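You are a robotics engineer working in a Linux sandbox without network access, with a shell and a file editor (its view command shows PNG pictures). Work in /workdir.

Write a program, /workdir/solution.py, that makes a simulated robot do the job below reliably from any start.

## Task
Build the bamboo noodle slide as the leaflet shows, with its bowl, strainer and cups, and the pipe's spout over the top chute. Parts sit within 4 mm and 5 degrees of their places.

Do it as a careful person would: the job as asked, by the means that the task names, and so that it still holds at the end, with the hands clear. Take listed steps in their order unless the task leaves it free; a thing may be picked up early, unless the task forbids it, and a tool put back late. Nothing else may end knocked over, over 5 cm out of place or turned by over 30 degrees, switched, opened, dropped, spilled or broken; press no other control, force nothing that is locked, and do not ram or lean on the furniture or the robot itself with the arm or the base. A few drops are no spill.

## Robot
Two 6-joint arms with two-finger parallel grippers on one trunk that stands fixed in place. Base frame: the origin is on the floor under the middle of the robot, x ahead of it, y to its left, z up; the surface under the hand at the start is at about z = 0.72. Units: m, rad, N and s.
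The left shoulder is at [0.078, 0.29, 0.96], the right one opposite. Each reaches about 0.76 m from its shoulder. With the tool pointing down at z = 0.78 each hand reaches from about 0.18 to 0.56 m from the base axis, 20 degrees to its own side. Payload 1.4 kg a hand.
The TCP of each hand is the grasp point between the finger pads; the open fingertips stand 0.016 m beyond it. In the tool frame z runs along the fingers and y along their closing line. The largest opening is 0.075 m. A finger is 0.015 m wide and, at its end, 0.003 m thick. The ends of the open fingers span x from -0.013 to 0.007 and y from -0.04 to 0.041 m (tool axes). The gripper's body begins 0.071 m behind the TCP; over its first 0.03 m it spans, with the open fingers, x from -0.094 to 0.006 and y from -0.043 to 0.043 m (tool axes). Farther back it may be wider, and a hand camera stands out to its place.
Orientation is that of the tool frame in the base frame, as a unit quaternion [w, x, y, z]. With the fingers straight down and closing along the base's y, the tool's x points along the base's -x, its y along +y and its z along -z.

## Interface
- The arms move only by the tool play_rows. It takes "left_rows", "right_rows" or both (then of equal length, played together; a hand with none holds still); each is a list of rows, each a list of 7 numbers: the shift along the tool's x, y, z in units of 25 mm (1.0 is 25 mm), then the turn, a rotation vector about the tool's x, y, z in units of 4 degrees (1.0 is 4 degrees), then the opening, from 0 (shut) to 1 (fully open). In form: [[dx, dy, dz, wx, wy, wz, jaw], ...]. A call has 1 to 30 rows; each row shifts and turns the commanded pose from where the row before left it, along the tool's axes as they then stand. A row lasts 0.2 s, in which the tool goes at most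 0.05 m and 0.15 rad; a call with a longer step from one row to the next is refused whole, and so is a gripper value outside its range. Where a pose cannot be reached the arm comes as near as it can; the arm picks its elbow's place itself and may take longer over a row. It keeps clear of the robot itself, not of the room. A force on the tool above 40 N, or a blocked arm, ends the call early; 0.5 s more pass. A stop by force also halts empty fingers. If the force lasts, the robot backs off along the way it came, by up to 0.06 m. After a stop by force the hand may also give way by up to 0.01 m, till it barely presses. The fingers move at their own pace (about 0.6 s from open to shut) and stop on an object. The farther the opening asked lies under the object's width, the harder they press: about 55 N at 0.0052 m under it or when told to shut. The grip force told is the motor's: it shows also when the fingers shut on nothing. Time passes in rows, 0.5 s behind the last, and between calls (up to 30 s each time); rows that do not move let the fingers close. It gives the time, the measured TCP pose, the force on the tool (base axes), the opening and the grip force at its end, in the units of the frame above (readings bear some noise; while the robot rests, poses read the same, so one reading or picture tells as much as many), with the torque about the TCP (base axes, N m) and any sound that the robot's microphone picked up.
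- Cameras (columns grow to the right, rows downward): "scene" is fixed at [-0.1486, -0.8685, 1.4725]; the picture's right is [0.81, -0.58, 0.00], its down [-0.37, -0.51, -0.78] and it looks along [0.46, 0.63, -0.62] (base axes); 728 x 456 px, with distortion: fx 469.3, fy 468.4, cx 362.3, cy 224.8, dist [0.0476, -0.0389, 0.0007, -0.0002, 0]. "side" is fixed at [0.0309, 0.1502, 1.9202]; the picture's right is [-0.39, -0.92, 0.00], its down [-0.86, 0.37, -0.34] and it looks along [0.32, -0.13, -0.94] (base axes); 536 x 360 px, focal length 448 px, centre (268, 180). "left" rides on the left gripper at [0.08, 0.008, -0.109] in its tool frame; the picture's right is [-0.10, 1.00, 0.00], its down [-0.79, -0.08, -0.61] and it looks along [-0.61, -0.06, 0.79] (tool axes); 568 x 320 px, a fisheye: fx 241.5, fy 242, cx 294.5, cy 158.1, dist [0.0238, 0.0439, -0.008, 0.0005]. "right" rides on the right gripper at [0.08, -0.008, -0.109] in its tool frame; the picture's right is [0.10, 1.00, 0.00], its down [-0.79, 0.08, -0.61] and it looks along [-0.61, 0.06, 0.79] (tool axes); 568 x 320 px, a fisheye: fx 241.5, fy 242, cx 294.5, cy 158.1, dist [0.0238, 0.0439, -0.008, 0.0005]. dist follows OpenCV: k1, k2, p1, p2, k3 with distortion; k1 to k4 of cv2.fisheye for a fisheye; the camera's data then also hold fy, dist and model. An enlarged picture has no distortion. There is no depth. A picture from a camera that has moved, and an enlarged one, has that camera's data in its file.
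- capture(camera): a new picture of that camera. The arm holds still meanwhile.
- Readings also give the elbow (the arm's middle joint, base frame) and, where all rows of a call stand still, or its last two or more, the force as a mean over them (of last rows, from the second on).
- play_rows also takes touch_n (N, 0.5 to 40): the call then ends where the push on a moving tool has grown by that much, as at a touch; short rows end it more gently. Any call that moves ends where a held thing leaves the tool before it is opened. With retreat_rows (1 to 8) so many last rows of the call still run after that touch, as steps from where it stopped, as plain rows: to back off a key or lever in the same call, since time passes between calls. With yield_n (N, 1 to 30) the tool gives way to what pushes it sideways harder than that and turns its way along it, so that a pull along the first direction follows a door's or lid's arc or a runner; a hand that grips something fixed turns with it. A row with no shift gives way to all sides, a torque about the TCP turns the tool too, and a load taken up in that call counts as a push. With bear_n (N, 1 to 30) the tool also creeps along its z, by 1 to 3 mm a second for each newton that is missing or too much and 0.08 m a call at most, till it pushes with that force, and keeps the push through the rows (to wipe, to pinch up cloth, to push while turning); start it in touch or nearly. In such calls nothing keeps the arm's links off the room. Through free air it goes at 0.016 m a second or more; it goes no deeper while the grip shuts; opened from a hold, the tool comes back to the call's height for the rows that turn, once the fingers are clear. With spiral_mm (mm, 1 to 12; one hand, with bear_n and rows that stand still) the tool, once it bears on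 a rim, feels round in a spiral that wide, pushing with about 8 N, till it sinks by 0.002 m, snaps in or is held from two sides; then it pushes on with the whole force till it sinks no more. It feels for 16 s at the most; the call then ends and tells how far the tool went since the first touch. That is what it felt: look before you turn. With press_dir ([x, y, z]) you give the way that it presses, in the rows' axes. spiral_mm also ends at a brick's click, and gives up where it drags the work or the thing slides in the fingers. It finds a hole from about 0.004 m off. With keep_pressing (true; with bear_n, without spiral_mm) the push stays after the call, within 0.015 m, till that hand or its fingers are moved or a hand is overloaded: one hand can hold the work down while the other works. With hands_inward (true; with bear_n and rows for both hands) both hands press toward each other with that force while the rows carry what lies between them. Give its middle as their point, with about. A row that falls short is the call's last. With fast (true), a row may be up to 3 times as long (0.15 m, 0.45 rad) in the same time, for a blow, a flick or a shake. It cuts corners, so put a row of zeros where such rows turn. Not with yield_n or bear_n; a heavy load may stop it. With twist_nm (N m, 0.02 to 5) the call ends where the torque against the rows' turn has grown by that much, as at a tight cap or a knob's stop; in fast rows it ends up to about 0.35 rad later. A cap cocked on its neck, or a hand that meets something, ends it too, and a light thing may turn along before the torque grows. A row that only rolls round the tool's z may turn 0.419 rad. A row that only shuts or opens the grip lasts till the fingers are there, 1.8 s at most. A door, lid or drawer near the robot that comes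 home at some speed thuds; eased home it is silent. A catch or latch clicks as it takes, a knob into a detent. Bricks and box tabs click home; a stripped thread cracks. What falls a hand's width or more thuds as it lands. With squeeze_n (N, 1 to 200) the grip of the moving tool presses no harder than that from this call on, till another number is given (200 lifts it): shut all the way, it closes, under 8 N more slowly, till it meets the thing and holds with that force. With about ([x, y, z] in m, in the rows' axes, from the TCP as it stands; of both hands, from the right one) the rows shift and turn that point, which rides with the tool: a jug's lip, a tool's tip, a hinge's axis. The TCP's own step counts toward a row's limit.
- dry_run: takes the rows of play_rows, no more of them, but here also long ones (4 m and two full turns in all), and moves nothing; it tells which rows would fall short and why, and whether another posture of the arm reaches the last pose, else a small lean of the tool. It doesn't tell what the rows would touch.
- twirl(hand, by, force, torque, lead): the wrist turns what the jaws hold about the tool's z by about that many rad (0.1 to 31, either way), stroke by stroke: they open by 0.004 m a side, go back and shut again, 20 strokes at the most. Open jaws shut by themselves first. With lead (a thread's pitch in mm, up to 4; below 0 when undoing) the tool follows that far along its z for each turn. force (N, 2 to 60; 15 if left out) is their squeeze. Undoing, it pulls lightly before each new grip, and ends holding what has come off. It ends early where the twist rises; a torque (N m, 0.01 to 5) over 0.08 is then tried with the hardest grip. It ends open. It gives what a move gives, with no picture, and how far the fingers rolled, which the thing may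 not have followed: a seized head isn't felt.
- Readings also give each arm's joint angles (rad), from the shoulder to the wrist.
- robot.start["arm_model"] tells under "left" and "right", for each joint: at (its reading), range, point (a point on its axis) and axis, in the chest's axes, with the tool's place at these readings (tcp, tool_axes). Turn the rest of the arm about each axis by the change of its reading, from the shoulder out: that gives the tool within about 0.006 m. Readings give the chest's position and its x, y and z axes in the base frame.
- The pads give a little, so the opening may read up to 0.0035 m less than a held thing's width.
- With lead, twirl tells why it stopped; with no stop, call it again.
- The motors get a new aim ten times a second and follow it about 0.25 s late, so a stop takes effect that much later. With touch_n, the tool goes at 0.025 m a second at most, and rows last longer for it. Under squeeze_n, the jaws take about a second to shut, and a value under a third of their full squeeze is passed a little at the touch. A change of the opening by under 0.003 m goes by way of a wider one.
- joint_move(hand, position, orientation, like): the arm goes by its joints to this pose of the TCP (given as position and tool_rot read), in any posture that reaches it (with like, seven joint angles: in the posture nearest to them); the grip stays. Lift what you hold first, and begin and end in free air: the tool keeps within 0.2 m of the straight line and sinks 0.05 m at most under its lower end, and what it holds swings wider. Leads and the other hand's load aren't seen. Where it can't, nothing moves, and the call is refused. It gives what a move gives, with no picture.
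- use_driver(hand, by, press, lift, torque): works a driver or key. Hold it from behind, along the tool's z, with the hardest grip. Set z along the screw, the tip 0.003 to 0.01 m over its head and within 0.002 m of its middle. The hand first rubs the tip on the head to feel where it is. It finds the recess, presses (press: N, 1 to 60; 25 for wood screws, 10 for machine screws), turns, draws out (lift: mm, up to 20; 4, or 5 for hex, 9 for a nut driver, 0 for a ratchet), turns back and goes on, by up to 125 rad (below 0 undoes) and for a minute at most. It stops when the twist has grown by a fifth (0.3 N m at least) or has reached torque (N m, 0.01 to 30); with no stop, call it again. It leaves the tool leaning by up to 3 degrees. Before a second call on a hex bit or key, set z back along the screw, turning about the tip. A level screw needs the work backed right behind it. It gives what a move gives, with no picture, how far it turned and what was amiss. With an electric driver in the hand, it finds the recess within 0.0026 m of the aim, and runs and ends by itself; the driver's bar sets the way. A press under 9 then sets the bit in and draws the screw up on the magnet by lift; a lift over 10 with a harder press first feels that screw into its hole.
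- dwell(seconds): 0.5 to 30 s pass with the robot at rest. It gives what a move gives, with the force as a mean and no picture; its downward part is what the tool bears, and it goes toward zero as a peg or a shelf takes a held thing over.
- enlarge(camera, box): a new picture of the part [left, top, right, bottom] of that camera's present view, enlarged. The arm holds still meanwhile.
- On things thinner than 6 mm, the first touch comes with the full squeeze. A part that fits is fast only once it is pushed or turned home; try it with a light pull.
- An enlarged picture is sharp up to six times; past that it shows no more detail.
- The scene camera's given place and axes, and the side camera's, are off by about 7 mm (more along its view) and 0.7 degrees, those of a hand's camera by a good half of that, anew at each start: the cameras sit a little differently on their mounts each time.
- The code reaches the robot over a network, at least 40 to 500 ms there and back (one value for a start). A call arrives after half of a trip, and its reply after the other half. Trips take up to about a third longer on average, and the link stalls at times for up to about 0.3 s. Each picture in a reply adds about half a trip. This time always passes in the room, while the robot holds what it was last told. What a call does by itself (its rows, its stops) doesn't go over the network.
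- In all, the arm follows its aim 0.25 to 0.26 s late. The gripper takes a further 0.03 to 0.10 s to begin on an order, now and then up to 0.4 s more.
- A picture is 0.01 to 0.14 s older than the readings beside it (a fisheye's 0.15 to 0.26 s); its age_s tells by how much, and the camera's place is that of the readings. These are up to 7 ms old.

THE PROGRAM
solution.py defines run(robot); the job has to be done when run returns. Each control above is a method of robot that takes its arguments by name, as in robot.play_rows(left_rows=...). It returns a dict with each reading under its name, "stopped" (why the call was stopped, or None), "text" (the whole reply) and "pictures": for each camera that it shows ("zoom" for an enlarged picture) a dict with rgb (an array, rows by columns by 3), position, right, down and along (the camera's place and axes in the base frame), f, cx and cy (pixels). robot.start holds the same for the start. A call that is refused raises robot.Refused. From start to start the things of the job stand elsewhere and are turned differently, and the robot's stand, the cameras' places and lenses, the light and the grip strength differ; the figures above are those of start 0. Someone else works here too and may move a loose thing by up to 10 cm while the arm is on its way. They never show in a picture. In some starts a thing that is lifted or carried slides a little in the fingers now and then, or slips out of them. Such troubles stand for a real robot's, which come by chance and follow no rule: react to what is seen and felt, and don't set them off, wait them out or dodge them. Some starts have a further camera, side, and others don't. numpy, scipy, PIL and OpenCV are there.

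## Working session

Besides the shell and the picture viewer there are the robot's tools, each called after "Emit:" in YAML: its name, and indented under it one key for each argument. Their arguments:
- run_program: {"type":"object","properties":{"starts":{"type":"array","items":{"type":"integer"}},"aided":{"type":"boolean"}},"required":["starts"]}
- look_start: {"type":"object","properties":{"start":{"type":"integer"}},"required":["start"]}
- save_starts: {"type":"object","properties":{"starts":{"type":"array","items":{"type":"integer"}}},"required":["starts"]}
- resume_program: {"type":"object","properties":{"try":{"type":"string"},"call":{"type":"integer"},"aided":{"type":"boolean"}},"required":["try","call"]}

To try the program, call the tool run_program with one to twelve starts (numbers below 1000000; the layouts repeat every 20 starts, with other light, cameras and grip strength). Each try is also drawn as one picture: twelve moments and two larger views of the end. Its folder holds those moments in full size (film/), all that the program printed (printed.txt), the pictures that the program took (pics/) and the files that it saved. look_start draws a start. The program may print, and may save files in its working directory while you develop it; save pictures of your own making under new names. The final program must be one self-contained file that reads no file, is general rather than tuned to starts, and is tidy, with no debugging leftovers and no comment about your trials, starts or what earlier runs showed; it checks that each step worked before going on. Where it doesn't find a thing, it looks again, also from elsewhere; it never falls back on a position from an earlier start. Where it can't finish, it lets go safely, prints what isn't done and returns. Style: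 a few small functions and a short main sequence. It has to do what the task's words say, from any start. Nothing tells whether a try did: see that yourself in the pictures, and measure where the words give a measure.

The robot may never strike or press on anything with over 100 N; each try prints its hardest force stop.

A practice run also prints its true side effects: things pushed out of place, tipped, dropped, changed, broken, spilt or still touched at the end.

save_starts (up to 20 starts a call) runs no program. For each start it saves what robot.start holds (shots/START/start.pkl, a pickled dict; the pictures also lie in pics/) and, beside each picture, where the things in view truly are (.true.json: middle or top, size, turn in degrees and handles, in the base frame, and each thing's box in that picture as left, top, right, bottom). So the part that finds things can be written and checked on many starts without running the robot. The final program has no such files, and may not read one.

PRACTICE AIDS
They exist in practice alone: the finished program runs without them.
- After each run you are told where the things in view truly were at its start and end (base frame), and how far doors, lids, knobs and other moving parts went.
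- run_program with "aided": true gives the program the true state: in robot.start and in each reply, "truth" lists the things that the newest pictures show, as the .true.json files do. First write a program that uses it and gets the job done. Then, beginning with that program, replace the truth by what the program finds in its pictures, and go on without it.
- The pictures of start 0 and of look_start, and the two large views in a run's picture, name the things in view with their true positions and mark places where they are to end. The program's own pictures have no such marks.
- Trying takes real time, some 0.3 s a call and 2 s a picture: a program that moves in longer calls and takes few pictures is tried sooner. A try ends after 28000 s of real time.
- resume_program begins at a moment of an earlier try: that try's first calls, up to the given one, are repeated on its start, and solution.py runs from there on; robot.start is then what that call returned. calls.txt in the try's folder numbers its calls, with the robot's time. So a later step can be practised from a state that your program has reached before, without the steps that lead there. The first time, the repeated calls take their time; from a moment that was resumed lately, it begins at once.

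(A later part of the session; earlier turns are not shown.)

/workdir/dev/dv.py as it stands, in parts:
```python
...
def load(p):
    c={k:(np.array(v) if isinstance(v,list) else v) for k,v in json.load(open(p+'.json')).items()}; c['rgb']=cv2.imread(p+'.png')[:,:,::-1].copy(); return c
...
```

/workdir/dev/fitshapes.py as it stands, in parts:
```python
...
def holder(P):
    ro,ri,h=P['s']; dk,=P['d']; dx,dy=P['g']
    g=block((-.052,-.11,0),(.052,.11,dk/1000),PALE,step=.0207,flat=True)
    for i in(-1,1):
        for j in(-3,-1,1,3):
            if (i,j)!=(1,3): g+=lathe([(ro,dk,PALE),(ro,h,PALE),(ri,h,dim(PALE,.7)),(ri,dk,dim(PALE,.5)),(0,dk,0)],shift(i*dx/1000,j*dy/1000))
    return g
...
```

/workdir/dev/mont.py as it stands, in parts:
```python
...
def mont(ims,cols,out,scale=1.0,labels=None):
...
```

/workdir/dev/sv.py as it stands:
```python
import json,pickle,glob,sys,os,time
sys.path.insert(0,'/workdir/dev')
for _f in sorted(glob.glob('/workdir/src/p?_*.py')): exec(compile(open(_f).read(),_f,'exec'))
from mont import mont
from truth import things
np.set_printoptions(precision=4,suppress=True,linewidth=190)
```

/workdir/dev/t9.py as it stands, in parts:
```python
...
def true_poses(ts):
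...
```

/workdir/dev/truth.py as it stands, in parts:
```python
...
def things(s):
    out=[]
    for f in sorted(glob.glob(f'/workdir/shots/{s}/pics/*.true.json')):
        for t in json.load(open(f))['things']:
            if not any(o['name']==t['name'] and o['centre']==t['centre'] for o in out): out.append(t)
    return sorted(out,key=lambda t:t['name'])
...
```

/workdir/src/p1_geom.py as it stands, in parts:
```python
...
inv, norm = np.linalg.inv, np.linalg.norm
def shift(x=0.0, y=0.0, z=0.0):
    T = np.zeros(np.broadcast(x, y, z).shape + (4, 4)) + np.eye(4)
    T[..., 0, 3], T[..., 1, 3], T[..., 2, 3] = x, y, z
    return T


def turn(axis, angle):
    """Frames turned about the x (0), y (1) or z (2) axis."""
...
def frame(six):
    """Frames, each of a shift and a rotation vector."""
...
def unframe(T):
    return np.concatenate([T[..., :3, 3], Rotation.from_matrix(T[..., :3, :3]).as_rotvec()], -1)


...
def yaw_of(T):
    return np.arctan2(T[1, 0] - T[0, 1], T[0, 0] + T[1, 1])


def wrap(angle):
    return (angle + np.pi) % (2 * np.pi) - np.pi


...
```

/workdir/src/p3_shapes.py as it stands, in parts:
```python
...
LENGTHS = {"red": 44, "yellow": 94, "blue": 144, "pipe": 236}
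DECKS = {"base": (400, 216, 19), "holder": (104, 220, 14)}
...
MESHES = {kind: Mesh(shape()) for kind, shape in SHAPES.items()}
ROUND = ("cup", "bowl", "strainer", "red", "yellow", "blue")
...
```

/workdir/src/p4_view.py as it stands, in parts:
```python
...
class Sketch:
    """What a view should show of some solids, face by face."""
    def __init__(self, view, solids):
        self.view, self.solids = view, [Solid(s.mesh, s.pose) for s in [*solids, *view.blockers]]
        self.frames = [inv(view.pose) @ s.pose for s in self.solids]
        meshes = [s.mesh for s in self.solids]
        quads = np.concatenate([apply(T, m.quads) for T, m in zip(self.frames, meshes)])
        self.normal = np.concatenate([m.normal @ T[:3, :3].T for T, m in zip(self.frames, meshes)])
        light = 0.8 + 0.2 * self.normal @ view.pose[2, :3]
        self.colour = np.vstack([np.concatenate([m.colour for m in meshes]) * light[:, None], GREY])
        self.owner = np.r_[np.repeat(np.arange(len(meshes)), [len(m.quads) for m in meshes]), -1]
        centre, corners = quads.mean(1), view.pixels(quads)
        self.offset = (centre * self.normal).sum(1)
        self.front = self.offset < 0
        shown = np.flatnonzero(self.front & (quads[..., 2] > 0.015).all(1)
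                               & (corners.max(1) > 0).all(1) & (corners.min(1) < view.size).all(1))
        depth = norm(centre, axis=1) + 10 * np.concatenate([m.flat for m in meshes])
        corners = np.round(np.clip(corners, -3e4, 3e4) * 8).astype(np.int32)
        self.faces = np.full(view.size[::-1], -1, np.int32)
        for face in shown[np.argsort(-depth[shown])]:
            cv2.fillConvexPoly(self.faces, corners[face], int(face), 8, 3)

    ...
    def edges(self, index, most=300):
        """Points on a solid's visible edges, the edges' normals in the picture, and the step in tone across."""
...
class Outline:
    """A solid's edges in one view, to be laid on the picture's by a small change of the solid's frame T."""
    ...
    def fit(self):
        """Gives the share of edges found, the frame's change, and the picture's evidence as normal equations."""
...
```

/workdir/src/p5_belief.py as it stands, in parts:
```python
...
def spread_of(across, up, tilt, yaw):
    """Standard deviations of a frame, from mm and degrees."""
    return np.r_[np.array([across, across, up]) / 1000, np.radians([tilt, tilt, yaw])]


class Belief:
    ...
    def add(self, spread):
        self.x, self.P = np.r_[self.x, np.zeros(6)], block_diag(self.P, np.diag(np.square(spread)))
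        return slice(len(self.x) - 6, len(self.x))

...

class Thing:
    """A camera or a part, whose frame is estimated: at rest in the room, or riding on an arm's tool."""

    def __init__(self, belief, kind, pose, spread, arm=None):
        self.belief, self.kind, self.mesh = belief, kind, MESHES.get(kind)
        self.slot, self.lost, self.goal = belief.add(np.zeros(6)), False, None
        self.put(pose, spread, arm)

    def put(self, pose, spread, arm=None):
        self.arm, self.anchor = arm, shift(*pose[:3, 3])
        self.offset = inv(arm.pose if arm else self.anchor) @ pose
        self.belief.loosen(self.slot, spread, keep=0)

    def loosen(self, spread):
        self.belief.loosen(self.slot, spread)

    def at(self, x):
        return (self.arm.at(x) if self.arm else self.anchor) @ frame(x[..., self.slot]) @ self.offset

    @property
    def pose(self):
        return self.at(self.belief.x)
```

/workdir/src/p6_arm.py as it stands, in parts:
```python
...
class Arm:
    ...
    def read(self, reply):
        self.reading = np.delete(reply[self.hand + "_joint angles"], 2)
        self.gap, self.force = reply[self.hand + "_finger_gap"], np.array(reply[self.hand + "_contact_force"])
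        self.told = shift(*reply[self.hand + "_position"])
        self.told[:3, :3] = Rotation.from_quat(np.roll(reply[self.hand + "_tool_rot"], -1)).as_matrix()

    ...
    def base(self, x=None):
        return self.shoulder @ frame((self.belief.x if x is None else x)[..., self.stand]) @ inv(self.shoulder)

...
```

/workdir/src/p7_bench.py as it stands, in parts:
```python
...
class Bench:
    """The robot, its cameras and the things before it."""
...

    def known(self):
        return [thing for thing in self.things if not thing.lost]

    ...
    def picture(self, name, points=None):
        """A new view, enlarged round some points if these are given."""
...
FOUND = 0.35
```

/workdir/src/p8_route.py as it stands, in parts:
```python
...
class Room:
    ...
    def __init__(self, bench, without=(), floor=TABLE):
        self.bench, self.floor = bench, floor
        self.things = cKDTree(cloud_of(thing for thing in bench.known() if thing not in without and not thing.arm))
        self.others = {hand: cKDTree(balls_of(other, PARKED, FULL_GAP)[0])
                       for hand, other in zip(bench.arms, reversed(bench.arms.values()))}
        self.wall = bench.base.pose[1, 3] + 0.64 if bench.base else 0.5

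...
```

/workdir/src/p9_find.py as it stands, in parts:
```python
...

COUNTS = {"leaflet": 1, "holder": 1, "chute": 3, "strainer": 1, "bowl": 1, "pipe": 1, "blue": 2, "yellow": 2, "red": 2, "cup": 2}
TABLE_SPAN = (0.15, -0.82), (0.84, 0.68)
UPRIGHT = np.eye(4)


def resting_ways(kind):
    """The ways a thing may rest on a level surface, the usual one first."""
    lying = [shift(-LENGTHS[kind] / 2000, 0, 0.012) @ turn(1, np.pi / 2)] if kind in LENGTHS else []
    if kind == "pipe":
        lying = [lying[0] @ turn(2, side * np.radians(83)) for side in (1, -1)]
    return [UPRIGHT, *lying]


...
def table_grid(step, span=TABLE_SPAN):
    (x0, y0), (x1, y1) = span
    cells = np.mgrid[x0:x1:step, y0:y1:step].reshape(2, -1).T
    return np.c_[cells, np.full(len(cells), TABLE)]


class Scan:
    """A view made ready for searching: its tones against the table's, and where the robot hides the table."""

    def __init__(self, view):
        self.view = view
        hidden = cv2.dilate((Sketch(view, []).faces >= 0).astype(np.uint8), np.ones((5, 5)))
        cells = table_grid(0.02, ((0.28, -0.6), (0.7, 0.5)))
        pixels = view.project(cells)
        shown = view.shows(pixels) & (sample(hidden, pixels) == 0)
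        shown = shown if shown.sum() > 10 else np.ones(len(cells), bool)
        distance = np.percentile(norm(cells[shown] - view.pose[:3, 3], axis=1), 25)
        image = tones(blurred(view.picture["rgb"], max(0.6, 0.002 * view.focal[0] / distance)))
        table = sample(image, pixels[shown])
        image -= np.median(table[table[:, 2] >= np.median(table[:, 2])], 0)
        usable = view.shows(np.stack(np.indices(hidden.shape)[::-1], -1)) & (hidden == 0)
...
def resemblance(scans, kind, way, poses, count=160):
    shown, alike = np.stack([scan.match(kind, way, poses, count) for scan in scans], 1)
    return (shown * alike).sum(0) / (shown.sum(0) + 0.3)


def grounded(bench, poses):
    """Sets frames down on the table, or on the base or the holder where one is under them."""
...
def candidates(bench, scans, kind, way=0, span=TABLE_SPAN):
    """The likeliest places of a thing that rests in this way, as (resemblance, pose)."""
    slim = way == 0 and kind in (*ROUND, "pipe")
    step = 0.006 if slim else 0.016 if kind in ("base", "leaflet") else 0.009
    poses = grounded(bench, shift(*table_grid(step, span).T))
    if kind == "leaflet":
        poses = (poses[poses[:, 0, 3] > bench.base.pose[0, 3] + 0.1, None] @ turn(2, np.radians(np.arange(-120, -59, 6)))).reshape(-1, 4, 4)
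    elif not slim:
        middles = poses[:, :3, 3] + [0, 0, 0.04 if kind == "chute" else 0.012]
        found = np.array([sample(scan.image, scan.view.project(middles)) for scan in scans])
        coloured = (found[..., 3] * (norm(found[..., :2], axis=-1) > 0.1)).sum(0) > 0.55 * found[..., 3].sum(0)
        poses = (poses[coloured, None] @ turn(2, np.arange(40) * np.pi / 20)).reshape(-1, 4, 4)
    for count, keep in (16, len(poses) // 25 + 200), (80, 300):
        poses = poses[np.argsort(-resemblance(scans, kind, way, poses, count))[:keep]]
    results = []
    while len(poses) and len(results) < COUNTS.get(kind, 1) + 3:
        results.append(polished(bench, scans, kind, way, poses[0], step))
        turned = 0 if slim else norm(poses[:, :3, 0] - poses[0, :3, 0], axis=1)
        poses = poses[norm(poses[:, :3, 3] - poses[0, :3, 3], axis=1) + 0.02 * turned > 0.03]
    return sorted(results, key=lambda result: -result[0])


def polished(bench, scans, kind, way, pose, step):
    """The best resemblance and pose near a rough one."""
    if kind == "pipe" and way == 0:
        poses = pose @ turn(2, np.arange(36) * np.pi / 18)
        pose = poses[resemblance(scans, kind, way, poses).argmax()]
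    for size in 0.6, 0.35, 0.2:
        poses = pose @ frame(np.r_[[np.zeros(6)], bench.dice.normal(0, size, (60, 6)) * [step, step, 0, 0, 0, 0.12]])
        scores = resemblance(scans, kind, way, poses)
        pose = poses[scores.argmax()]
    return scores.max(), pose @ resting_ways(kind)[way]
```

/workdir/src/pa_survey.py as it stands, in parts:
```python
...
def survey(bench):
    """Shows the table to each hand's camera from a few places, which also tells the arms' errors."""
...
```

```bash
cd /workdir; cat runs/009_start0/notes.txt; echo; cat runs/009_start4/notes.txt; ls -la runs/009_start0 runs/009_start0/pics | head -50; cat dev/truth.py dev/mont.py
cat > dev/showlog.py <<'E'
import pickle,sys
sys.path.insert(0,'/workdir/dev')
from mont import mont
L=pickle.load(open(sys.argv[1]+'/log.pkl','rb'))
ims=[p['rgb'][:,:,::-1] for n,k,r in L[1:] if isinstance(r,dict) for p in r.get('pictures',{}).values()]
a,b=(int(x) for x in sys.argv[2:4]) if len(sys.argv)>2 else (0,99)
print(len(ims)); mont(ims[a:b],4,'/workdir/v/m.png',.7)
E
python dev/showlog.py runs/009_start0
```

```text
(7, 'learn', 'left', {'hand': 0.74})
(7, 'learn', 'right', {'hand': 0.79})
(7, 'learn', 'scene', {'base': 0.69})
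(7, 'learn', 'scene', {'base': 0.68})
(7, 'learn', 'side', {'base': 0.79})
(7, 'learn', 'right', {'base': 0.7})
(7, 'learn', 'left', {'base': 0.6})
(9, 'learn', 'left', {'base': 0.69})
(12, 'learn', 'left', {'base': 0.79})
(14, 'learn', 'left', {'base': 0.8})
(16, 'learn', 'left', {'base': 0.68})
(19, 'learn', 'right', {'base': 0.7})
(21, 'learn', 'right', {'base': 0.74})
(24, 'learn', 'right', {'base': 0.83})
(26, 'learn', 'right', {'base': 0.87})
(7, 'learn', 'left', {'hand': 0.67})
(7, 'learn', 'right', {'hand': 0.9})
(7, 'learn', 'scene', {'base': 0.69})
(7, 'learn', 'scene', {'base': 0.7})
(7, 'learn', 'side', {'base': 0.59})
(7, 'learn', 'right', {'base': 0.66})
(7, 'learn', 'left', {'base': 0.67})
(9, 'learn', 'left', {'base': 0.7})
(12, 'learn', 'left', {'base': 0.77})
(14, 'learn', 'left', {'base': 0.67})
(16, 'learn', 'left', {'base': 0.72})
(19, 'learn', 'right', {'base': 0.65})
(21, 'learn', 'right', {'base': 0.76})
(23, 'learn', 'right', {'base': 0.61})
(25, 'learn', 'right', {'base': 0.78})runs/009_start0:
total 14068
drwxr-xr-x  4 agent agent     4096 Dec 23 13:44 .
drwxr-xr-x 13 agent agent     4096 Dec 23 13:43 ..
-rw-r--r--  1 agent agent      535 Jan  1  1970 calls.txt
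drwxr-xr-x  2 agent agent     4096 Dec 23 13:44 film
-rw-r--r--  1 agent agent  1603397 Jan  1  1970 film.png
-rw-r--r--  1 agent agent 12717018 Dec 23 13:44 log.pkl
-rw-r--r--  1 agent agent      565 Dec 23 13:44 notes.txt
drwxr-xr-x  2 agent agent     4096 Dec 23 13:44 pics
-rw-r--r--  1 agent agent        0 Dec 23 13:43 printed.txt
-rw-r--r--  1 agent agent    53615 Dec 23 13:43 solution.py

runs/009_start0/pics:
total 5696
drwxr-xr-x 2 agent agent   4096 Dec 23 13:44 .
drwxr-xr-x 4 agent agent   4096 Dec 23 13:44 ..
-rw-r--r-- 1 agent agent    272 Jan  1  1970 000_left.json
-rw-r--r-- 1 agent agent 244977 Jan  1  1970 000_left.png
-rw-r--r-- 1 agent agent    270 Jan  1  1970 000_right.json
-rw-r--r-- 1 agent agent 254146 Jan  1  1970 000_right.png
-rw-r--r-- 1 agent agent    278 Jan  1  1970 000_scene.json
-rw-r--r-- 1 agent agent 414090 Jan  1  1970 000_scene.png
-rw-r--r-- 1 agent agent    199 Jan  1  1970 000_side.json
-rw-r--r-- 1 agent agent 318008 Jan  1  1970 000_side.png
-rw-r--r-- 1 agent agent    279 Jan  1  1970 004_scene.json
-rw-r--r-- 1 agent agent 424370 Jan  1  1970 004_scene.png
-rw-r--r-- 1 agent agent    199 Jan  1  1970 005_side.json
-rw-r--r-- 1 agent agent 321461 Jan  1  1970 005_side.png
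-rw-r--r-- 1 agent agent    272 Jan  1  1970 006_right.json
-rw-r--r-- 1 agent agent 244095 Jan  1  1970 006_right.png
-rw-r--r-- 1 agent agent    273 Jan  1  1970 007_left.json
-rw-r--r-- 1 agent agent 253329 Jan  1  1970 007_left.png
-rw-r--r-- 1 agent agent    273 Jan  1  1970 010_left.json
-rw-r--r-- 1 agent agent 238541 Jan  1  1970 010_left.png
-rw-r--r-- 1 agent agent    276 Jan  1  1970 014_left.json
-rw-r--r-- 1 agent agent 246124 Jan  1  1970 014_left.png
-rw-r--r-- 1 agent agent    276 Jan  1  1970 017_left.json
-rw-r--r-- 1 agent agent 246617 Jan  1  1970 017_left.png
-rw-r--r-- 1 agent agent    272 Jan  1  1970 020_left.json
-rw-r--r-- 1 agent agent 247726 Jan  1  1970 020_left.png
-rw-r--r-- 1 agent agent    271 Jan  1  1970 024_right.json
-rw-r--r-- 1 agent agent 248808 Jan  1  1970 024_right.png
-rw-r--r-- 1 agent agent    273 Jan  1  1970 027_right.json
-rw-r--r-- 1 agent agent 248606 Jan  1  1970 027_right.png
-rw-r--r-- 1 agent agent    278 Jan  1  1970 031_right.json
-rw-r--r-- 1 agent agent 237450 Jan  1  1970 031_right.png
-rw-r--r-- 1 agent agent    273 Jan  1  1970 033_right.json
-rw-r--r-- 1 agent agent 245796 Jan  1  1970 033_right.png
-rw-r--r-- 1 agent agent    199 Jan  1  1970 036_zoom.json
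import json,glob,sys
def things(s):
    out=[]
    for f in sorted(glob.glob(f'/workdir/shots/{s}/pics/*.true.json')):
        for t in json.load(open(f))['things']:
            if not any(o['name']==t['name'] and o['centre']==t['centre'] for o in out): out.append(t)
    return sorted(out,key=lambda t:t['name'])
if __name__=='__main__':
    import pickle
    for s in range(20):
        d=pickle.load(open(f'/workdir/shots/{s}/start.pkl','rb'))
        print('--',s,list(d['pictures']),d['left_position'],d['right_position'],d['chest position'], d['pictures']['scene']['position'])
        for t in things(s): print('  ',t['name'][:14].ljust(14),t['centre'],t['size'],t['yaw'],t['tilt'],t['foot_top_z'],{k:v for k,v in t.items() if k not in('name','centre','size','yaw','tilt','foot_top_z','box')} or '')
import sys,cv2,numpy as np
def mont(ims,cols,out,scale=1.0,labels=None):
    ims=[cv2.imread(i) if isinstance(i,str) else i for i in ims]
    if scale!=1: ims=[cv2.resize(i,None,fx=scale,fy=scale,interpolation=cv2.INTER_AREA if scale<1 else cv2.INTER_CUBIC) for i in ims]
    H=max(i.shape[0] for i in ims);W=max(i.shape[1] for i in ims)
    rows=-(-len(ims)//cols)
    M=np.zeros((rows*H,cols*W,3),np.uint8)
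    for k,i in enumerate(ims):
        r,c=divmod(k,cols); M[r*H:r*H+i.shape[0],c*W:c*W+i.shape[1]]=i
        if labels: cv2.putText(M,str(labels[k]),(c*W+3,r*H+14),0,.5,(0,0,255),1)
    cv2.imwrite(out,M)
if __name__=='__main__':
    fs=sys.argv[4:]
    mont(fs,int(sys.argv[2]),sys.argv[1],float(sys.argv[3]),[f.split('/')[-1][:-4] for f in fs])
15
```

View /workdir/v/m.png

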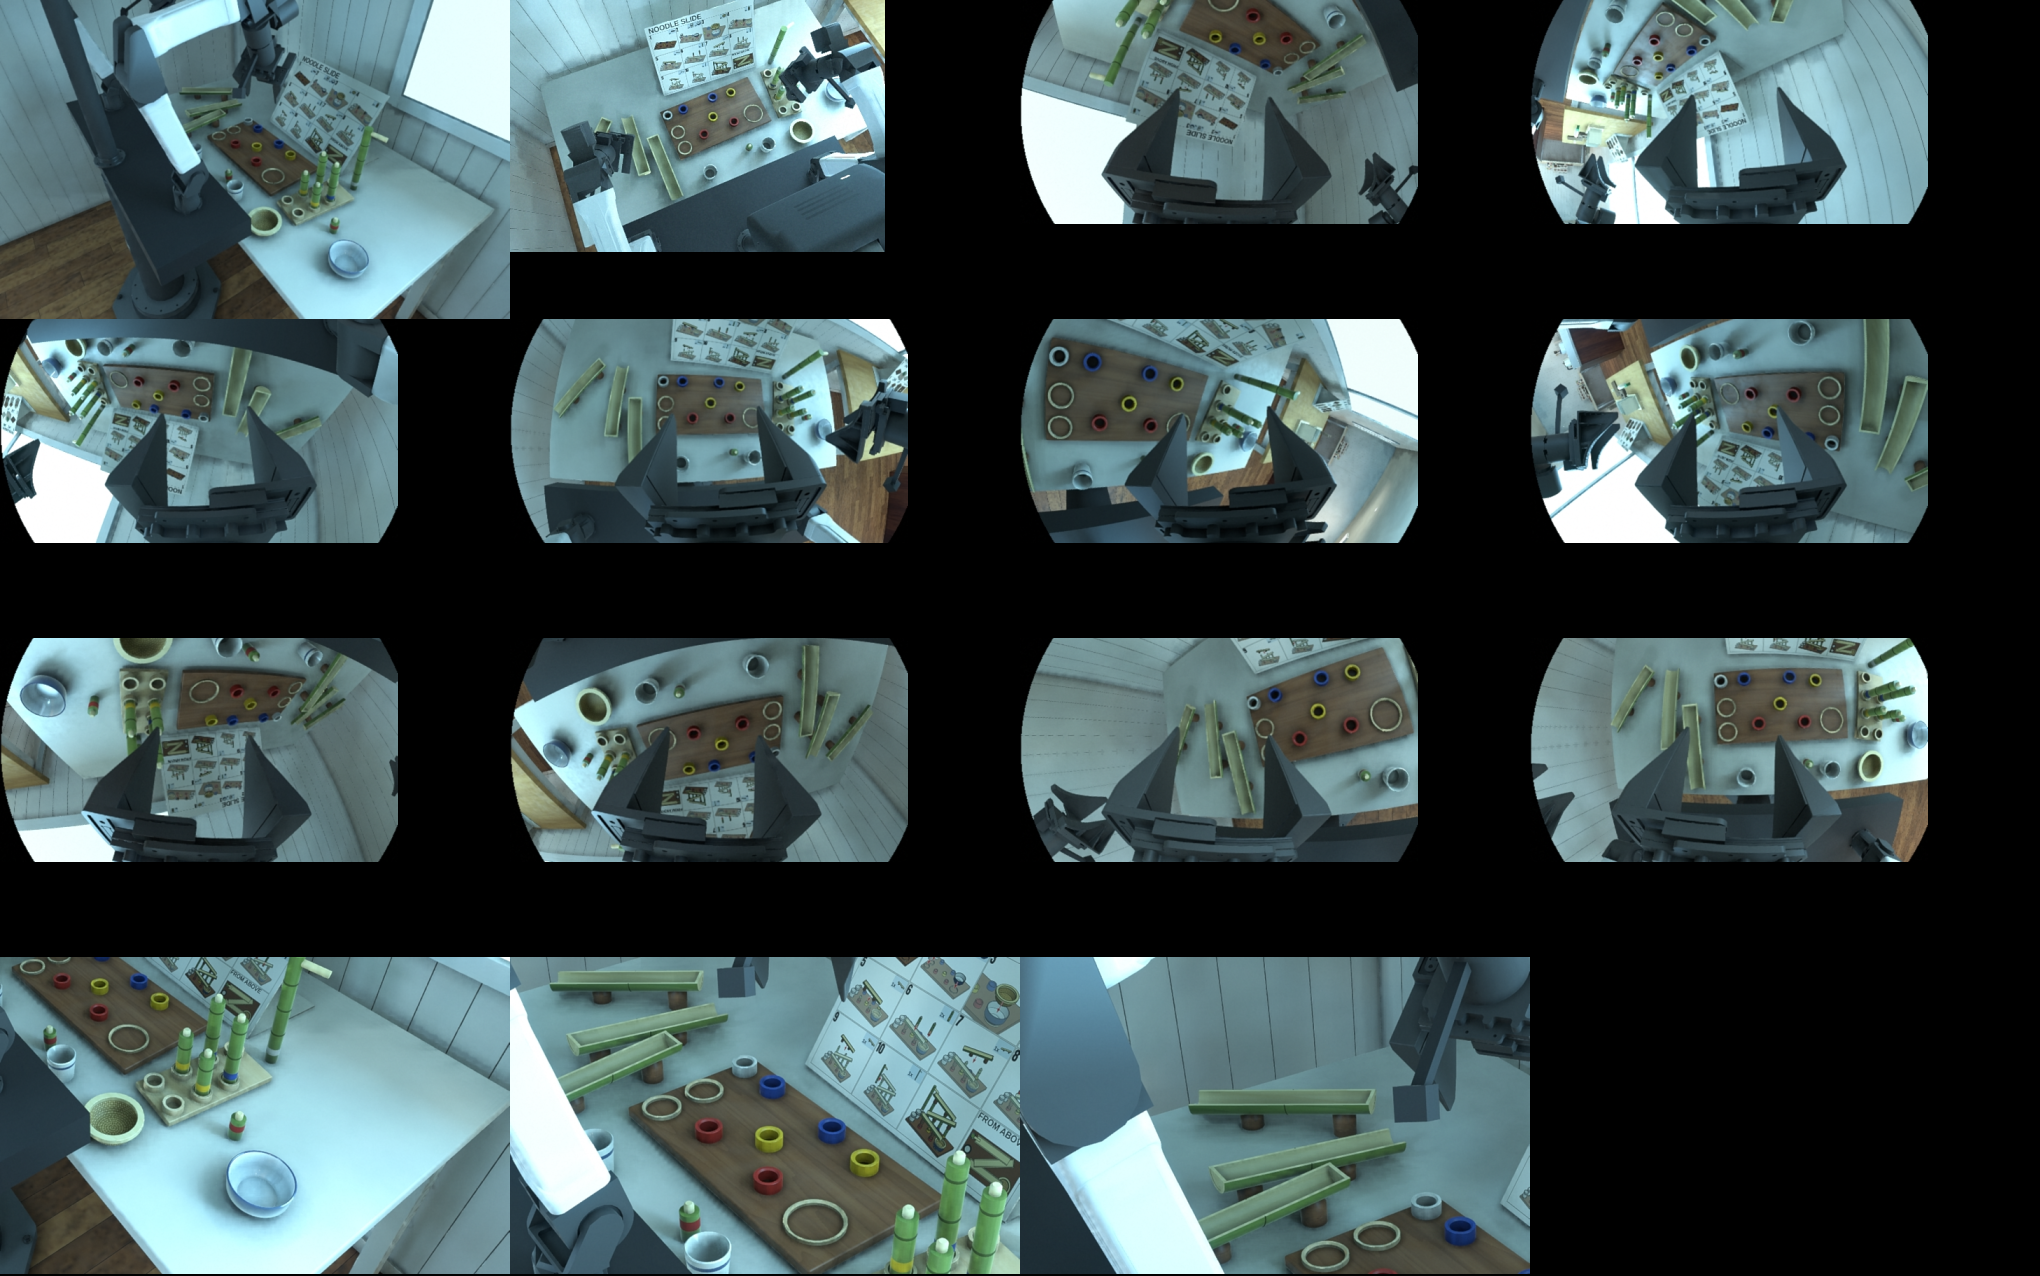

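```bash
cd /workdir/dev; cat > rp.py <<'E'
from t9 import *
class Replay:
    class Refused(Exception): pass
    def __init__(s,d): s.log=pickle.load(open(d+'/log.pkl','rb')); s.start=s.log[0][2]; s.i=0
    def __getattr__(s,name):
        if name.startswith('__'): raise AttributeError
        def call(**k):
            s.i+=1
            if s.i>=len(s.log): raise EOFError
            n,kk,r=s.log[s.i]; assert n==name,(s.i,n,name)
            if isinstance(r,str): raise s.Refused(r)
            return r
        return call
def surveyed(d):
    r=Replay(d); b=Bench(r); vs=survey(b)
    for y in range(3): vs.append(b.picture('scene',table_grid(.1)))
    return b,vs
E
cat > t13.py <<'E'
from rp import *
for d in sys.argv[1:]:
    n=int(d.split('start')[1])%20; t=time.time(); b,vs=surveyed('/workdir/runs/'+d); TP=true_poses(things(n)); print(d,'%.1fs'%(time.time()-t))
    B=[T for k,T in TP if k=='base'][0]; C=B@inv(b.base.pose); print('base err',unframe(inv(B)@b.base.pose)*1e3)
    t=time.time(); scans=[Scan(v) for v in vs[:12]]; print('scan %.1f'%(time.time()-t))
    for kind in COUNTS:
        for way in range(len(resting_ways(kind))):
            t=time.time(); cs=candidates(b,scans,kind,way); out=[]
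            for s,T in cs:
                T=C@T; ds=[(norm(T[:3,3]-U[:3,3]),U) for k,U in TP if k==kind]
                if ds:
                    e,U=min(ds,key=lambda x:x[0]); out.append('%.2f(%d%s)'%(s,e*1e3,'' if kind in ROUND else ',%d°'%np.degrees(wrap(yaw_of(T)-yaw_of(U)))))
                else: out.append('%.2f(%.3f,%.3f,%d)'%(s,T[0,3],T[1,3],np.degrees(yaw_of(T))))
            print('  ',kind,way,'%.1fs'%(time.time()-t),*out)
            if kind=='holder': b.add(kind,cs[0][1],spread_of(4,0,0,2))
E
python t13.py 009_start0 009_start4
```

```text
009_start0 4.7s
base err [ 0.4917 -1.465   0.      0.      0.      1.0048]
scan 0.2
   leaflet 0 1.4s 0.45(0.596,-0.146,-92) 0.44(0.594,-0.149,-92) 0.31(0.790,-0.842,-112) 0.29(0.760,-0.809,-108)
   holder 0 4.8s 0.58(299,-114°) 0.53(279,-112°) 0.52(383,-61°) 0.51(309,-84°)
   chute 0 4.6s 0.79(3,0°) 0.71(2,0°) 0.67(1,0°) 0.61(21,-168°) 0.60(39,-168°) 0.59(6,-167°)
   strainer 0 1.0s 0.71(2) 0.54(402) 0.54(423) 0.46(308)
   bowl 0 1.1s 0.52(4) 0.42(19) 0.41(18) 0.30(15)
   pipe 0 1.3s 0.72(1,7°) 0.55(13,-40°) 0.32(490,72°) 0.31(522,116°)
   pipe 1 4.5s 0.43(257,145°) 0.38(933,132°) 0.37(936,132°) 0.36(888,128°)
   pipe 2 4.8s 0.43(256,-20°) 0.41(608,94°) 0.40(167,-118°) 0.39(196,-111°)
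   blue 0 1.2s 0.51(15) 0.48(120) 0.42(14) 0.31(382) 0.31(546)
   blue 1 5.0s 0.43(295) 0.40(55) 0.39(64) 0.39(81) 0.38(143)
   yellow 0 1.1s 0.60(16) 0.60(15) 0.39(58) 0.39(58) 0.36(178)
   yellow 1 4.2s 0.52(200) 0.51(23) 0.50(209) 0.49(189) 0.46(27)
   red 0 1.1s 0.70(0) 0.66(1) 0.59(557) 0.56(356) 0.54(594)
   red 1 4.3s 0.53(257) 0.53(585) 0.52(220) 0.52(171) 0.50(242)
   cup 0 1.2s 0.52(2) 0.50(1) 0.42(359) 0.40(359) 0.36(347)
009_start4 2.7s
base err [0.9099 3.8862 0.     0.     0.     3.4621]
scan 0.2
   leaflet 0 0.7s 0.42(0.744,-0.114,-92) 0.36(0.781,-0.115,-105) 0.31(0.743,-0.215,-90) 0.28(0.839,-0.657,-83)
   holder 0 7.1s 0.61(450,-89°) 0.60(464,88°) 0.60(453,81°) 0.60(483,87°)
   chute 0 6.8s 0.80(0,0°) 0.73(2,0°) 0.71(9,6°) 0.68(1,0°) 0.68(11,0°) 0.60(2,165°)
   strainer 0 1.0s 0.75(1) 0.57(755) 0.56(734) 0.55(702)
   bowl 0 1.1s 0.45(1) 0.38(12) 0.28(558) 0.24(432)
   pipe 0 1.2s 0.70(2,4°) 0.53(14,-12°) 0.46(23,162°) 0.39(201,60°)
   pipe 1 7.5s 0.45(254,-144°) 0.40(916,-148°) 0.40(894,-127°) 0.40(57,15°)
   pipe 2 7.1s 0.42(853,-132°) 0.41(17,-165°) 0.40(856,65°) 0.40(951,38°)
   blue 0 1.2s 0.55(14) 0.49(14) 0.48(101) 0.34(29) 0.33(363)
   blue 1 7.2s 0.43(777) 0.42(280) 0.40(78) 0.39(669) 0.39(67)
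   yellow 0 1.1s 0.64(14) 0.62(14) 0.42(57) 0.41(527) 0.41(224)
   yellow 1 7.0s 0.52(274) 0.51(180) 0.51(25) 0.51(218) 0.51(215)
   red 0 1.2s 0.71(1) 0.61(693) 0.57(87) 0.52(690) 0.50(134)
   red 1 7.2s 0.70(0) 0.61(58) 0.59(721) 0.54(696) 0.53(232)
   cup 0 1.2s 0.44(1) 0.43(1) 0.34(418) 0.30(465) 0.26(383)
```

```bash
cd /workdir/src; python - <<'E'
s=open('p9_find.py').read()
s=s.replace('''COUNTS = {"leaflet": 1, "holder": 1, "chute": 3, "strainer": 1, "bowl": 1, "pipe": 1, "blue": 2, "yellow": 2, "red": 2, "cup": 2}
''','''KIT = ("chute", "chute", "chute", "strainer", "pipe", "yellow", "yellow", "blue", "blue", "holder", "leaflet", "bowl", "red", "red", "cup", "cup")
''')
s=s.replace('''    """A view made ready for searching: its tones against the table's, and where the robot hides the table."""

    def __init__(self, view):
        self.view = view
        hidden = cv2.dilate((Sketch(view, []).faces >= 0).astype(np.uint8), np.ones((5, 5)))
''','''    """A view made ready for searching: its tones against the table's, where neither the robot nor a known thing is."""

    def __init__(self, view, known=()):
        self.view, sketch = view, Sketch(view, known)
        hidden = cv2.dilate((~sketch.flat[sketch.faces]).astype(np.uint8), np.ones((3, 3)))
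''')
s=s.replace('''    poses = grounded(bench, shift(*table_grid(step, span).T))
''','''    poses = grounded(bench, shift(*table_grid(step, span).T))
    if slim and kind in LENGTHS and not bench.known("holder"):
        poses = np.r_[poses, shift(z=DECKS["holder"][2] / 1000) @ poses]
''')
s=s.replace("len(results) < COUNTS.get(kind, 1) + 3","len(results) < 5")
s+='''
def evidence(bench, views, thing):
    """The share of a thing's edges that the views show where it is thought to be, and how many edge points that is of."""
    solids, found, seen = [thing, *(other for other in bench.known() if other is not thing)], 0, 1e-9
    for view in views:
        points, normals, steps = Sketch(view, solids).edges(0)
        if len(points) >= 25:
            T = inv(view.pose) @ thing.pose @ shift(*points.mean(0))
            found += len(points) * Outline(view, T, np.diag(spread_of(3, 3, 1, 2) ** 2), points - points.mean(0), normals, steps).fit()[0]
            seen += len(points)
    return found / seen, seen


'''
open('p9_find.py','w').write(s)
s=open('p4_view.py').read()
s=s.replace("""        depth = norm(centre, axis=1) + 10 * np.concatenate([m.flat for m in meshes])
""","""        self.flat = np.r_[np.concatenate([m.flat for m in meshes]), True]
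        depth = norm(centre, axis=1) + 10 * self.flat[:-1]
""")
open('p4_view.py','w').write(s)
s=open('p7_bench.py').read()
s=s.replace("""    def known(self):
        return [thing for thing in self.things if not thing.lost]""","""    def known(self, kind=None):
        return [thing for thing in self.things if not thing.lost and kind in (None, thing.kind)]""")
open('p7_bench.py','w').write(s)
E
cd ../dev; cat > t13.py <<'E'
from rp import *
for d in sys.argv[1:]:
    n=int(d.split('start')[1])%20; t=time.time(); b,vs=surveyed('/workdir/runs/'+d); TP=true_poses(things(n)); print(d,'%.1fs'%(time.time()-t))
    B=[T for k,T in TP if k=='base'][0]; C=B@inv(b.base.pose); vs=vs[:-3]
    for kind in KIT:
        t=time.time(); scans=[Scan(v,b.known()) for v in vs]; th=Thing(b.belief,kind,np.eye(4),np.zeros(6)); th.lost=True; b.things.append(th); best=(0,)
        for way in range(len(resting_ways(kind))):
            cs=candidates(b,scans,kind,way); out=[]
            for s,T in cs[:3]:
                th.put(T,np.zeros(6)); ev,seen=evidence(b,vs,th); best=max(best,(s*ev,T),key=lambda x:x[0])
                T=C@T; ds=[(norm(T[:3,3]-U[:3,3]),U) for k,U in TP if k==kind]; o='%.2f/%.2f/%d'%(s,ev,seen)
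                if ds:
                    e,U=min(ds,key=lambda x:x[0]); out.append(o+'(%d%s)'%(e*1e3,'' if kind in ROUND else ',%d°'%np.degrees(wrap(yaw_of(T)-yaw_of(U)))))
                else: out.append(o+'(%.3f,%.3f,%d)'%(T[0,3],T[1,3],np.degrees(yaw_of(T))))
            print('  ',kind,way,'%.1fs'%(time.time()-t),*out)
            if best[0]>.3: break
        th.put(best[1],np.zeros(6)); th.lost=False
E
export OMP_NUM_THREADS=1 OPENBLAS_NUM_THREADS=1; python t13.py 009_start0 > /tmp/a.txt & python t13.py 009_start4; wait; cat /tmp/a.txt
```

```text
009_start4 3.0s
   chute 0 7.9s 0.80/0.80/673(1,0°) 0.73/0.62/1218(0,0°) 0.69/0.57/728(1,0°)
   chute 0 7.2s 0.73/0.63/1209(1,0°) 0.70/0.61/697(0,0°) 0.60/0.49/1077(38,-176°)
   chute 0 6.7s 0.73/0.63/673(0,0°) 0.62/0.53/648(19,-1°) 0.55/0.39/733(9,166°)
   strainer 0 1.7s 0.75/0.66/934(1) 0.57/0.19/177(753) 0.55/0.14/205(729)
   pipe 0 3.0s 0.70/0.64/185(2,4°) 0.53/0.54/172(10,-27°) 0.49/0.31/161(21,168°)
   yellow 0 2.7s 0.72/0.49/156(2) 0.69/0.54/138(1) 0.60/0.44/98(18)
   yellow 0 2.7s 0.73/0.50/149(1) 0.62/0.43/93(16) 0.58/0.34/143(14)
   blue 0 2.7s 0.70/0.60/126(1) 0.68/0.59/68(2) 0.45/0.42/92(18)
   blue 0 2.8s 0.69/0.55/67(2) 0.45/0.32/100(20) 0.34/0.13/46(362)
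   holder 0 7.3s 0.65/0.15/2428(302,-115°) 0.64/0.16/2303(317,-86°) 0.64/0.17/2419(302,-113°)
   leaflet 0 2.1s 0.42/0.31/2997(0.741,-0.112,-93) 0.36/0.23/2593(0.789,-0.117,-109) 0.36/0.22/2577(0.788,-0.127,-109)
   bowl 0 2.2s 0.52/0.64/523(2) 0.38/0.42/618(16) 0.36/0.66/546(14)
   red 0 2.0s 0.71/0.67/98(1) 0.47/0.00/0(339) 0.46/0.00/0(316)
   red 0 2.1s 0.47/0.00/0(339) 0.46/0.06/25(316) 0.46/0.00/0(204)
   red 1 8.3s 0.70/0.71/32(1) 0.62/0.53/29(57) 0.50/0.00/0(579)
   cup 0 2.3s 0.43/0.58/455(1) 0.43/0.50/411(1) 0.24/0.24/308(393)
   cup 0 2.3s 0.43/0.52/448(1) 0.24/0.24/347(393) 0.19/0.00/0(395)
009_start0 5.1s
   chute 0 5.5s 0.79/0.79/771(2,0°) 0.71/0.65/1296(4,-1°) 0.67/0.61/1506(2,0°)
   chute 0 4.9s 0.71/0.64/1299(2,0°) 0.67/0.63/1506(2,0°) 0.54/0.51/1349(21,173°)
   chute 0 4.8s 0.67/0.62/1522(2,0°) 0.57/0.47/1514(37,-179°) 0.53/0.14/1893(244,-118°)
   strainer 0 1.8s 0.71/0.63/847(2) 0.54/0.13/147(402) 0.53/0.19/146(424)
   pipe 0 3.2s 0.72/0.60/140(1,-57°) 0.49/0.59/203(15,-25°) 0.34/0.19/330(177,28°)
   yellow 0 2.8s 0.69/0.46/151(1) 0.67/0.53/126(1) 0.59/0.41/137(18)
   yellow 0 2.8s 0.71/0.52/146(1) 0.59/0.41/102(17) 0.41/0.24/94(57)
   blue 0 2.8s 0.67/0.54/182(1) 0.59/0.53/134(1) 0.51/0.32/127(20)
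   blue 0 2.8s 0.64/0.64/71(0) 0.44/0.44/96(20) 0.30/0.00/37(382)
   holder 0 4.7s 0.67/0.17/2536(324,-76°) 0.66/0.17/2582(305,-90°) 0.66/0.16/2568(344,-81°)
   leaflet 0 2.5s 0.45/0.30/2983(0.595,-0.147,-92) 0.45/0.29/2967(0.596,-0.148,-91) 0.33/0.06/1688(0.781,-0.838,-109)
   bowl 0 2.1s 0.52/0.53/575(4) 0.41/0.44/622(18) 0.39/0.34/611(21)
   red 0 2.0s 0.71/0.55/161(0) 0.70/0.71/67(1) 0.47/0.00/0(319)
   red 0 2.0s 0.71/0.55/165(0) 0.47/0.00/0(319) 0.47/0.00/0(351)
   cup 0 2.2s 0.53/0.55/525(1) 0.52/0.54/604(2) 0.32/0.25/515(48)
   cup 0 2.2s 0.52/0.54/598(2) 0.36/0.25/435(42) 0.32/0.19/356(325)
```

```bash
cd /workdir/src; python - <<'E'
s=open('p9_find.py').read()
s=s.replace('''    def __init__(self, view, known=()):
        self.view, sketch = view, Sketch(view, known)
        hidden = cv2.dilate((~sketch.flat[sketch.faces]).astype(np.uint8), np.ones((3, 3)))
''','''    def __init__(self, view, known=(), on_decks=False):
        self.view, sketch = view, Sketch(view, known)
        hidden = (sketch.faces >= 0) & ~(sketch.flat[sketch.faces] & on_decks)
        hidden = cv2.dilate(hidden.astype(np.uint8), np.ones((3, 3)))
''')
a=s.index('def polished'); b=s.index('def evidence')
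s=s[:a]+'''def polished(bench, scans, kind, way, pose, step):
    """The best resemblance and pose near a rough one."""
    for size in 0.6, 0.35, 0.2:
        poses = pose @ frame(np.r_[[np.zeros(6)], bench.dice.normal(0, size, (60, 6)) * [step, step, 0, 0, 0, 0.12]])
        scores = resemblance(scans, kind, way, poses)
        if kind == "pipe" and way == 0:
            poses = poses[scores.argmax()] @ turn(2, np.arange(90) * np.pi / 45)
            scores = resemblance(scans, kind, way, poses)
        pose = poses[scores.argmax()]
    return scores.max(), pose @ resting_ways(kind)[way]


'''+s[b:]
s=s.replace("""        if len(points) >= 25:
            T = inv(view.pose)""","""        if len(points) >= 14:
            T = inv(view.pose)""")
s=s.replace("len(results) < 5","len(results) < 4")
s+='''def seek(bench, views, thing):
    """Looks for a lost thing: first standing on the table, then lying, then on the base or the holder."""
    for on_decks in False, True:
        scans = [Scan(view, bench.known(), on_decks) for view in views]
        for way in range(len(resting_ways(thing.kind))):
            for score, pose in candidates(bench, scans, thing.kind, way):
                thing.put(pose, ROUGH)
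                if score > 0.33 and evidence(bench, views, thing)[0] > (0.22 if thing.kind == "leaflet" else FOUND):
                    thing.lost = False
                    return


'''
s=s.replace("UPRIGHT = np.eye(4)\n","UPRIGHT = np.eye(4)\nROUGH = spread_of(4, 1, 0.4, 3)\n")
open('p9_find.py','w').write(s)

s=open('p5_belief.py').read()
a=s.index('class Thing')
s=s[:a]+'''class Thing:
    """A camera or a part, whose frame is estimated: at rest in the room, or riding on a carrier (an arm's tool or the base)."""

    def __init__(self, belief, kind, pose=None, spread=None, carrier=None):
        self.belief, self.kind, self.mesh = belief, kind, MESHES.get(kind)
        self.slot, self.lost = belief.add(np.zeros(6)), pose is None
        if pose is not None:
            self.put(pose, spread, carrier)

    def put(self, pose, spread, carrier=None):
        """The spread is about the tool's point if an arm carries the thing, and else about the thing's own origin."""
        local = inv(carrier.pose) @ pose if carrier else pose
        self.carrier, self.anchor = carrier, np.eye(4) if isinstance(carrier, Arm) else shift(*local[:3, 3])
        self.offset = inv(self.anchor) @ local
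        self.belief.loosen(self.slot, spread, keep=0)

    def loosen(self, spread):
        self.belief.loosen(self.slot, spread)

    def at(self, x):
        local = self.anchor @ frame(x[..., self.slot]) @ self.offset
        return self.carrier.at(x) @ local if self.carrier else local

    @property
    def pose(self):
        return self.at(self.belief.x)


'''
open('p5_belief.py','w').write(s)
s=open('p8_route.py').read()
s=s.replace("if thing not in without and not thing.arm))","if thing not in without and not isinstance(thing.carrier, Arm)))")
open('p8_route.py','w').write(s)
E
cd ../dev; cat > t13.py <<'E'
from rp import *
for d in sys.argv[1:]:
    n=int(d.split('start')[1])%20; t=time.time(); b,vs=surveyed('/workdir/runs/'+d); TP=true_poses(things(n))
    B=[T for k,T in TP if k=='base'][0]; C=B@inv(b.base.pose); vs=vs[:-3]; out=[]
    for kind in KIT:
        th=Thing(b.belief,kind); b.things.append(th); seek(b,vs,th)
        if th.lost: out.append(kind+' LOST'); continue
        T=C@th.pose; ds=[(norm(T[:3,3]-U[:3,3]),U) for k,U in TP if k==kind]; o='%s %.2f'%(kind[:3],evidence(b,vs,th)[0])
        if ds:
            e,U=min(ds,key=lambda x:x[0]); out.append(o+'(%d%s)'%(e*1e3,'' if kind in ROUND else ',%d°'%np.degrees(wrap(yaw_of(T)-yaw_of(U)))))
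        else: out.append(o+'(%.3f,%.3f,%d)'%(T[0,3]-B[0,3],T[1,3]-B[1,3],np.degrees(yaw_of(T))))
    print(d,'%.0fs'%(time.time()-t),*out,flush=True)
    pickle.dump([(t.kind,C@t.pose) for t in b.known()],open(f'/workdir/dev/found_{n}.pkl','wb'))
E
export OMP_NUM_THREADS=1 OPENBLAS_NUM_THREADS=1; python t13.py 009_start0 > /tmp/a.txt & python t13.py 009_start4; wait; cat /tmp/a.txt
```

```text
009_start4 66s chu 0.81(0,0°) chu 0.63(0,0°) chu 0.62(0,0°) str 0.65(1) pip 0.59(2,-148°) yel 0.46(2) yel 0.58(1) blu 0.64(1) blu 0.62(2) holder LOST lea 0.24(0.208,-0.120,-106) bow 0.66(1) red 0.63(1) red 0.70(1) cup 0.62(1) cup 0.51(1)
009_start0 45s chu 0.78(2,0°) chu 0.67(2,-1°) chu 0.63(1,0°) str 0.63(2) pip 0.60(1,-55°) yel 0.51(1) yel 0.58(1) blu 0.56(0) blu 0.58(0) hol 0.65(0,0°) lea 0.29(0.162,-0.050,-92) bow 0.57(4) red 0.52(0) red 0.61(1) cup 0.55(1) cup 0.54(2)
```

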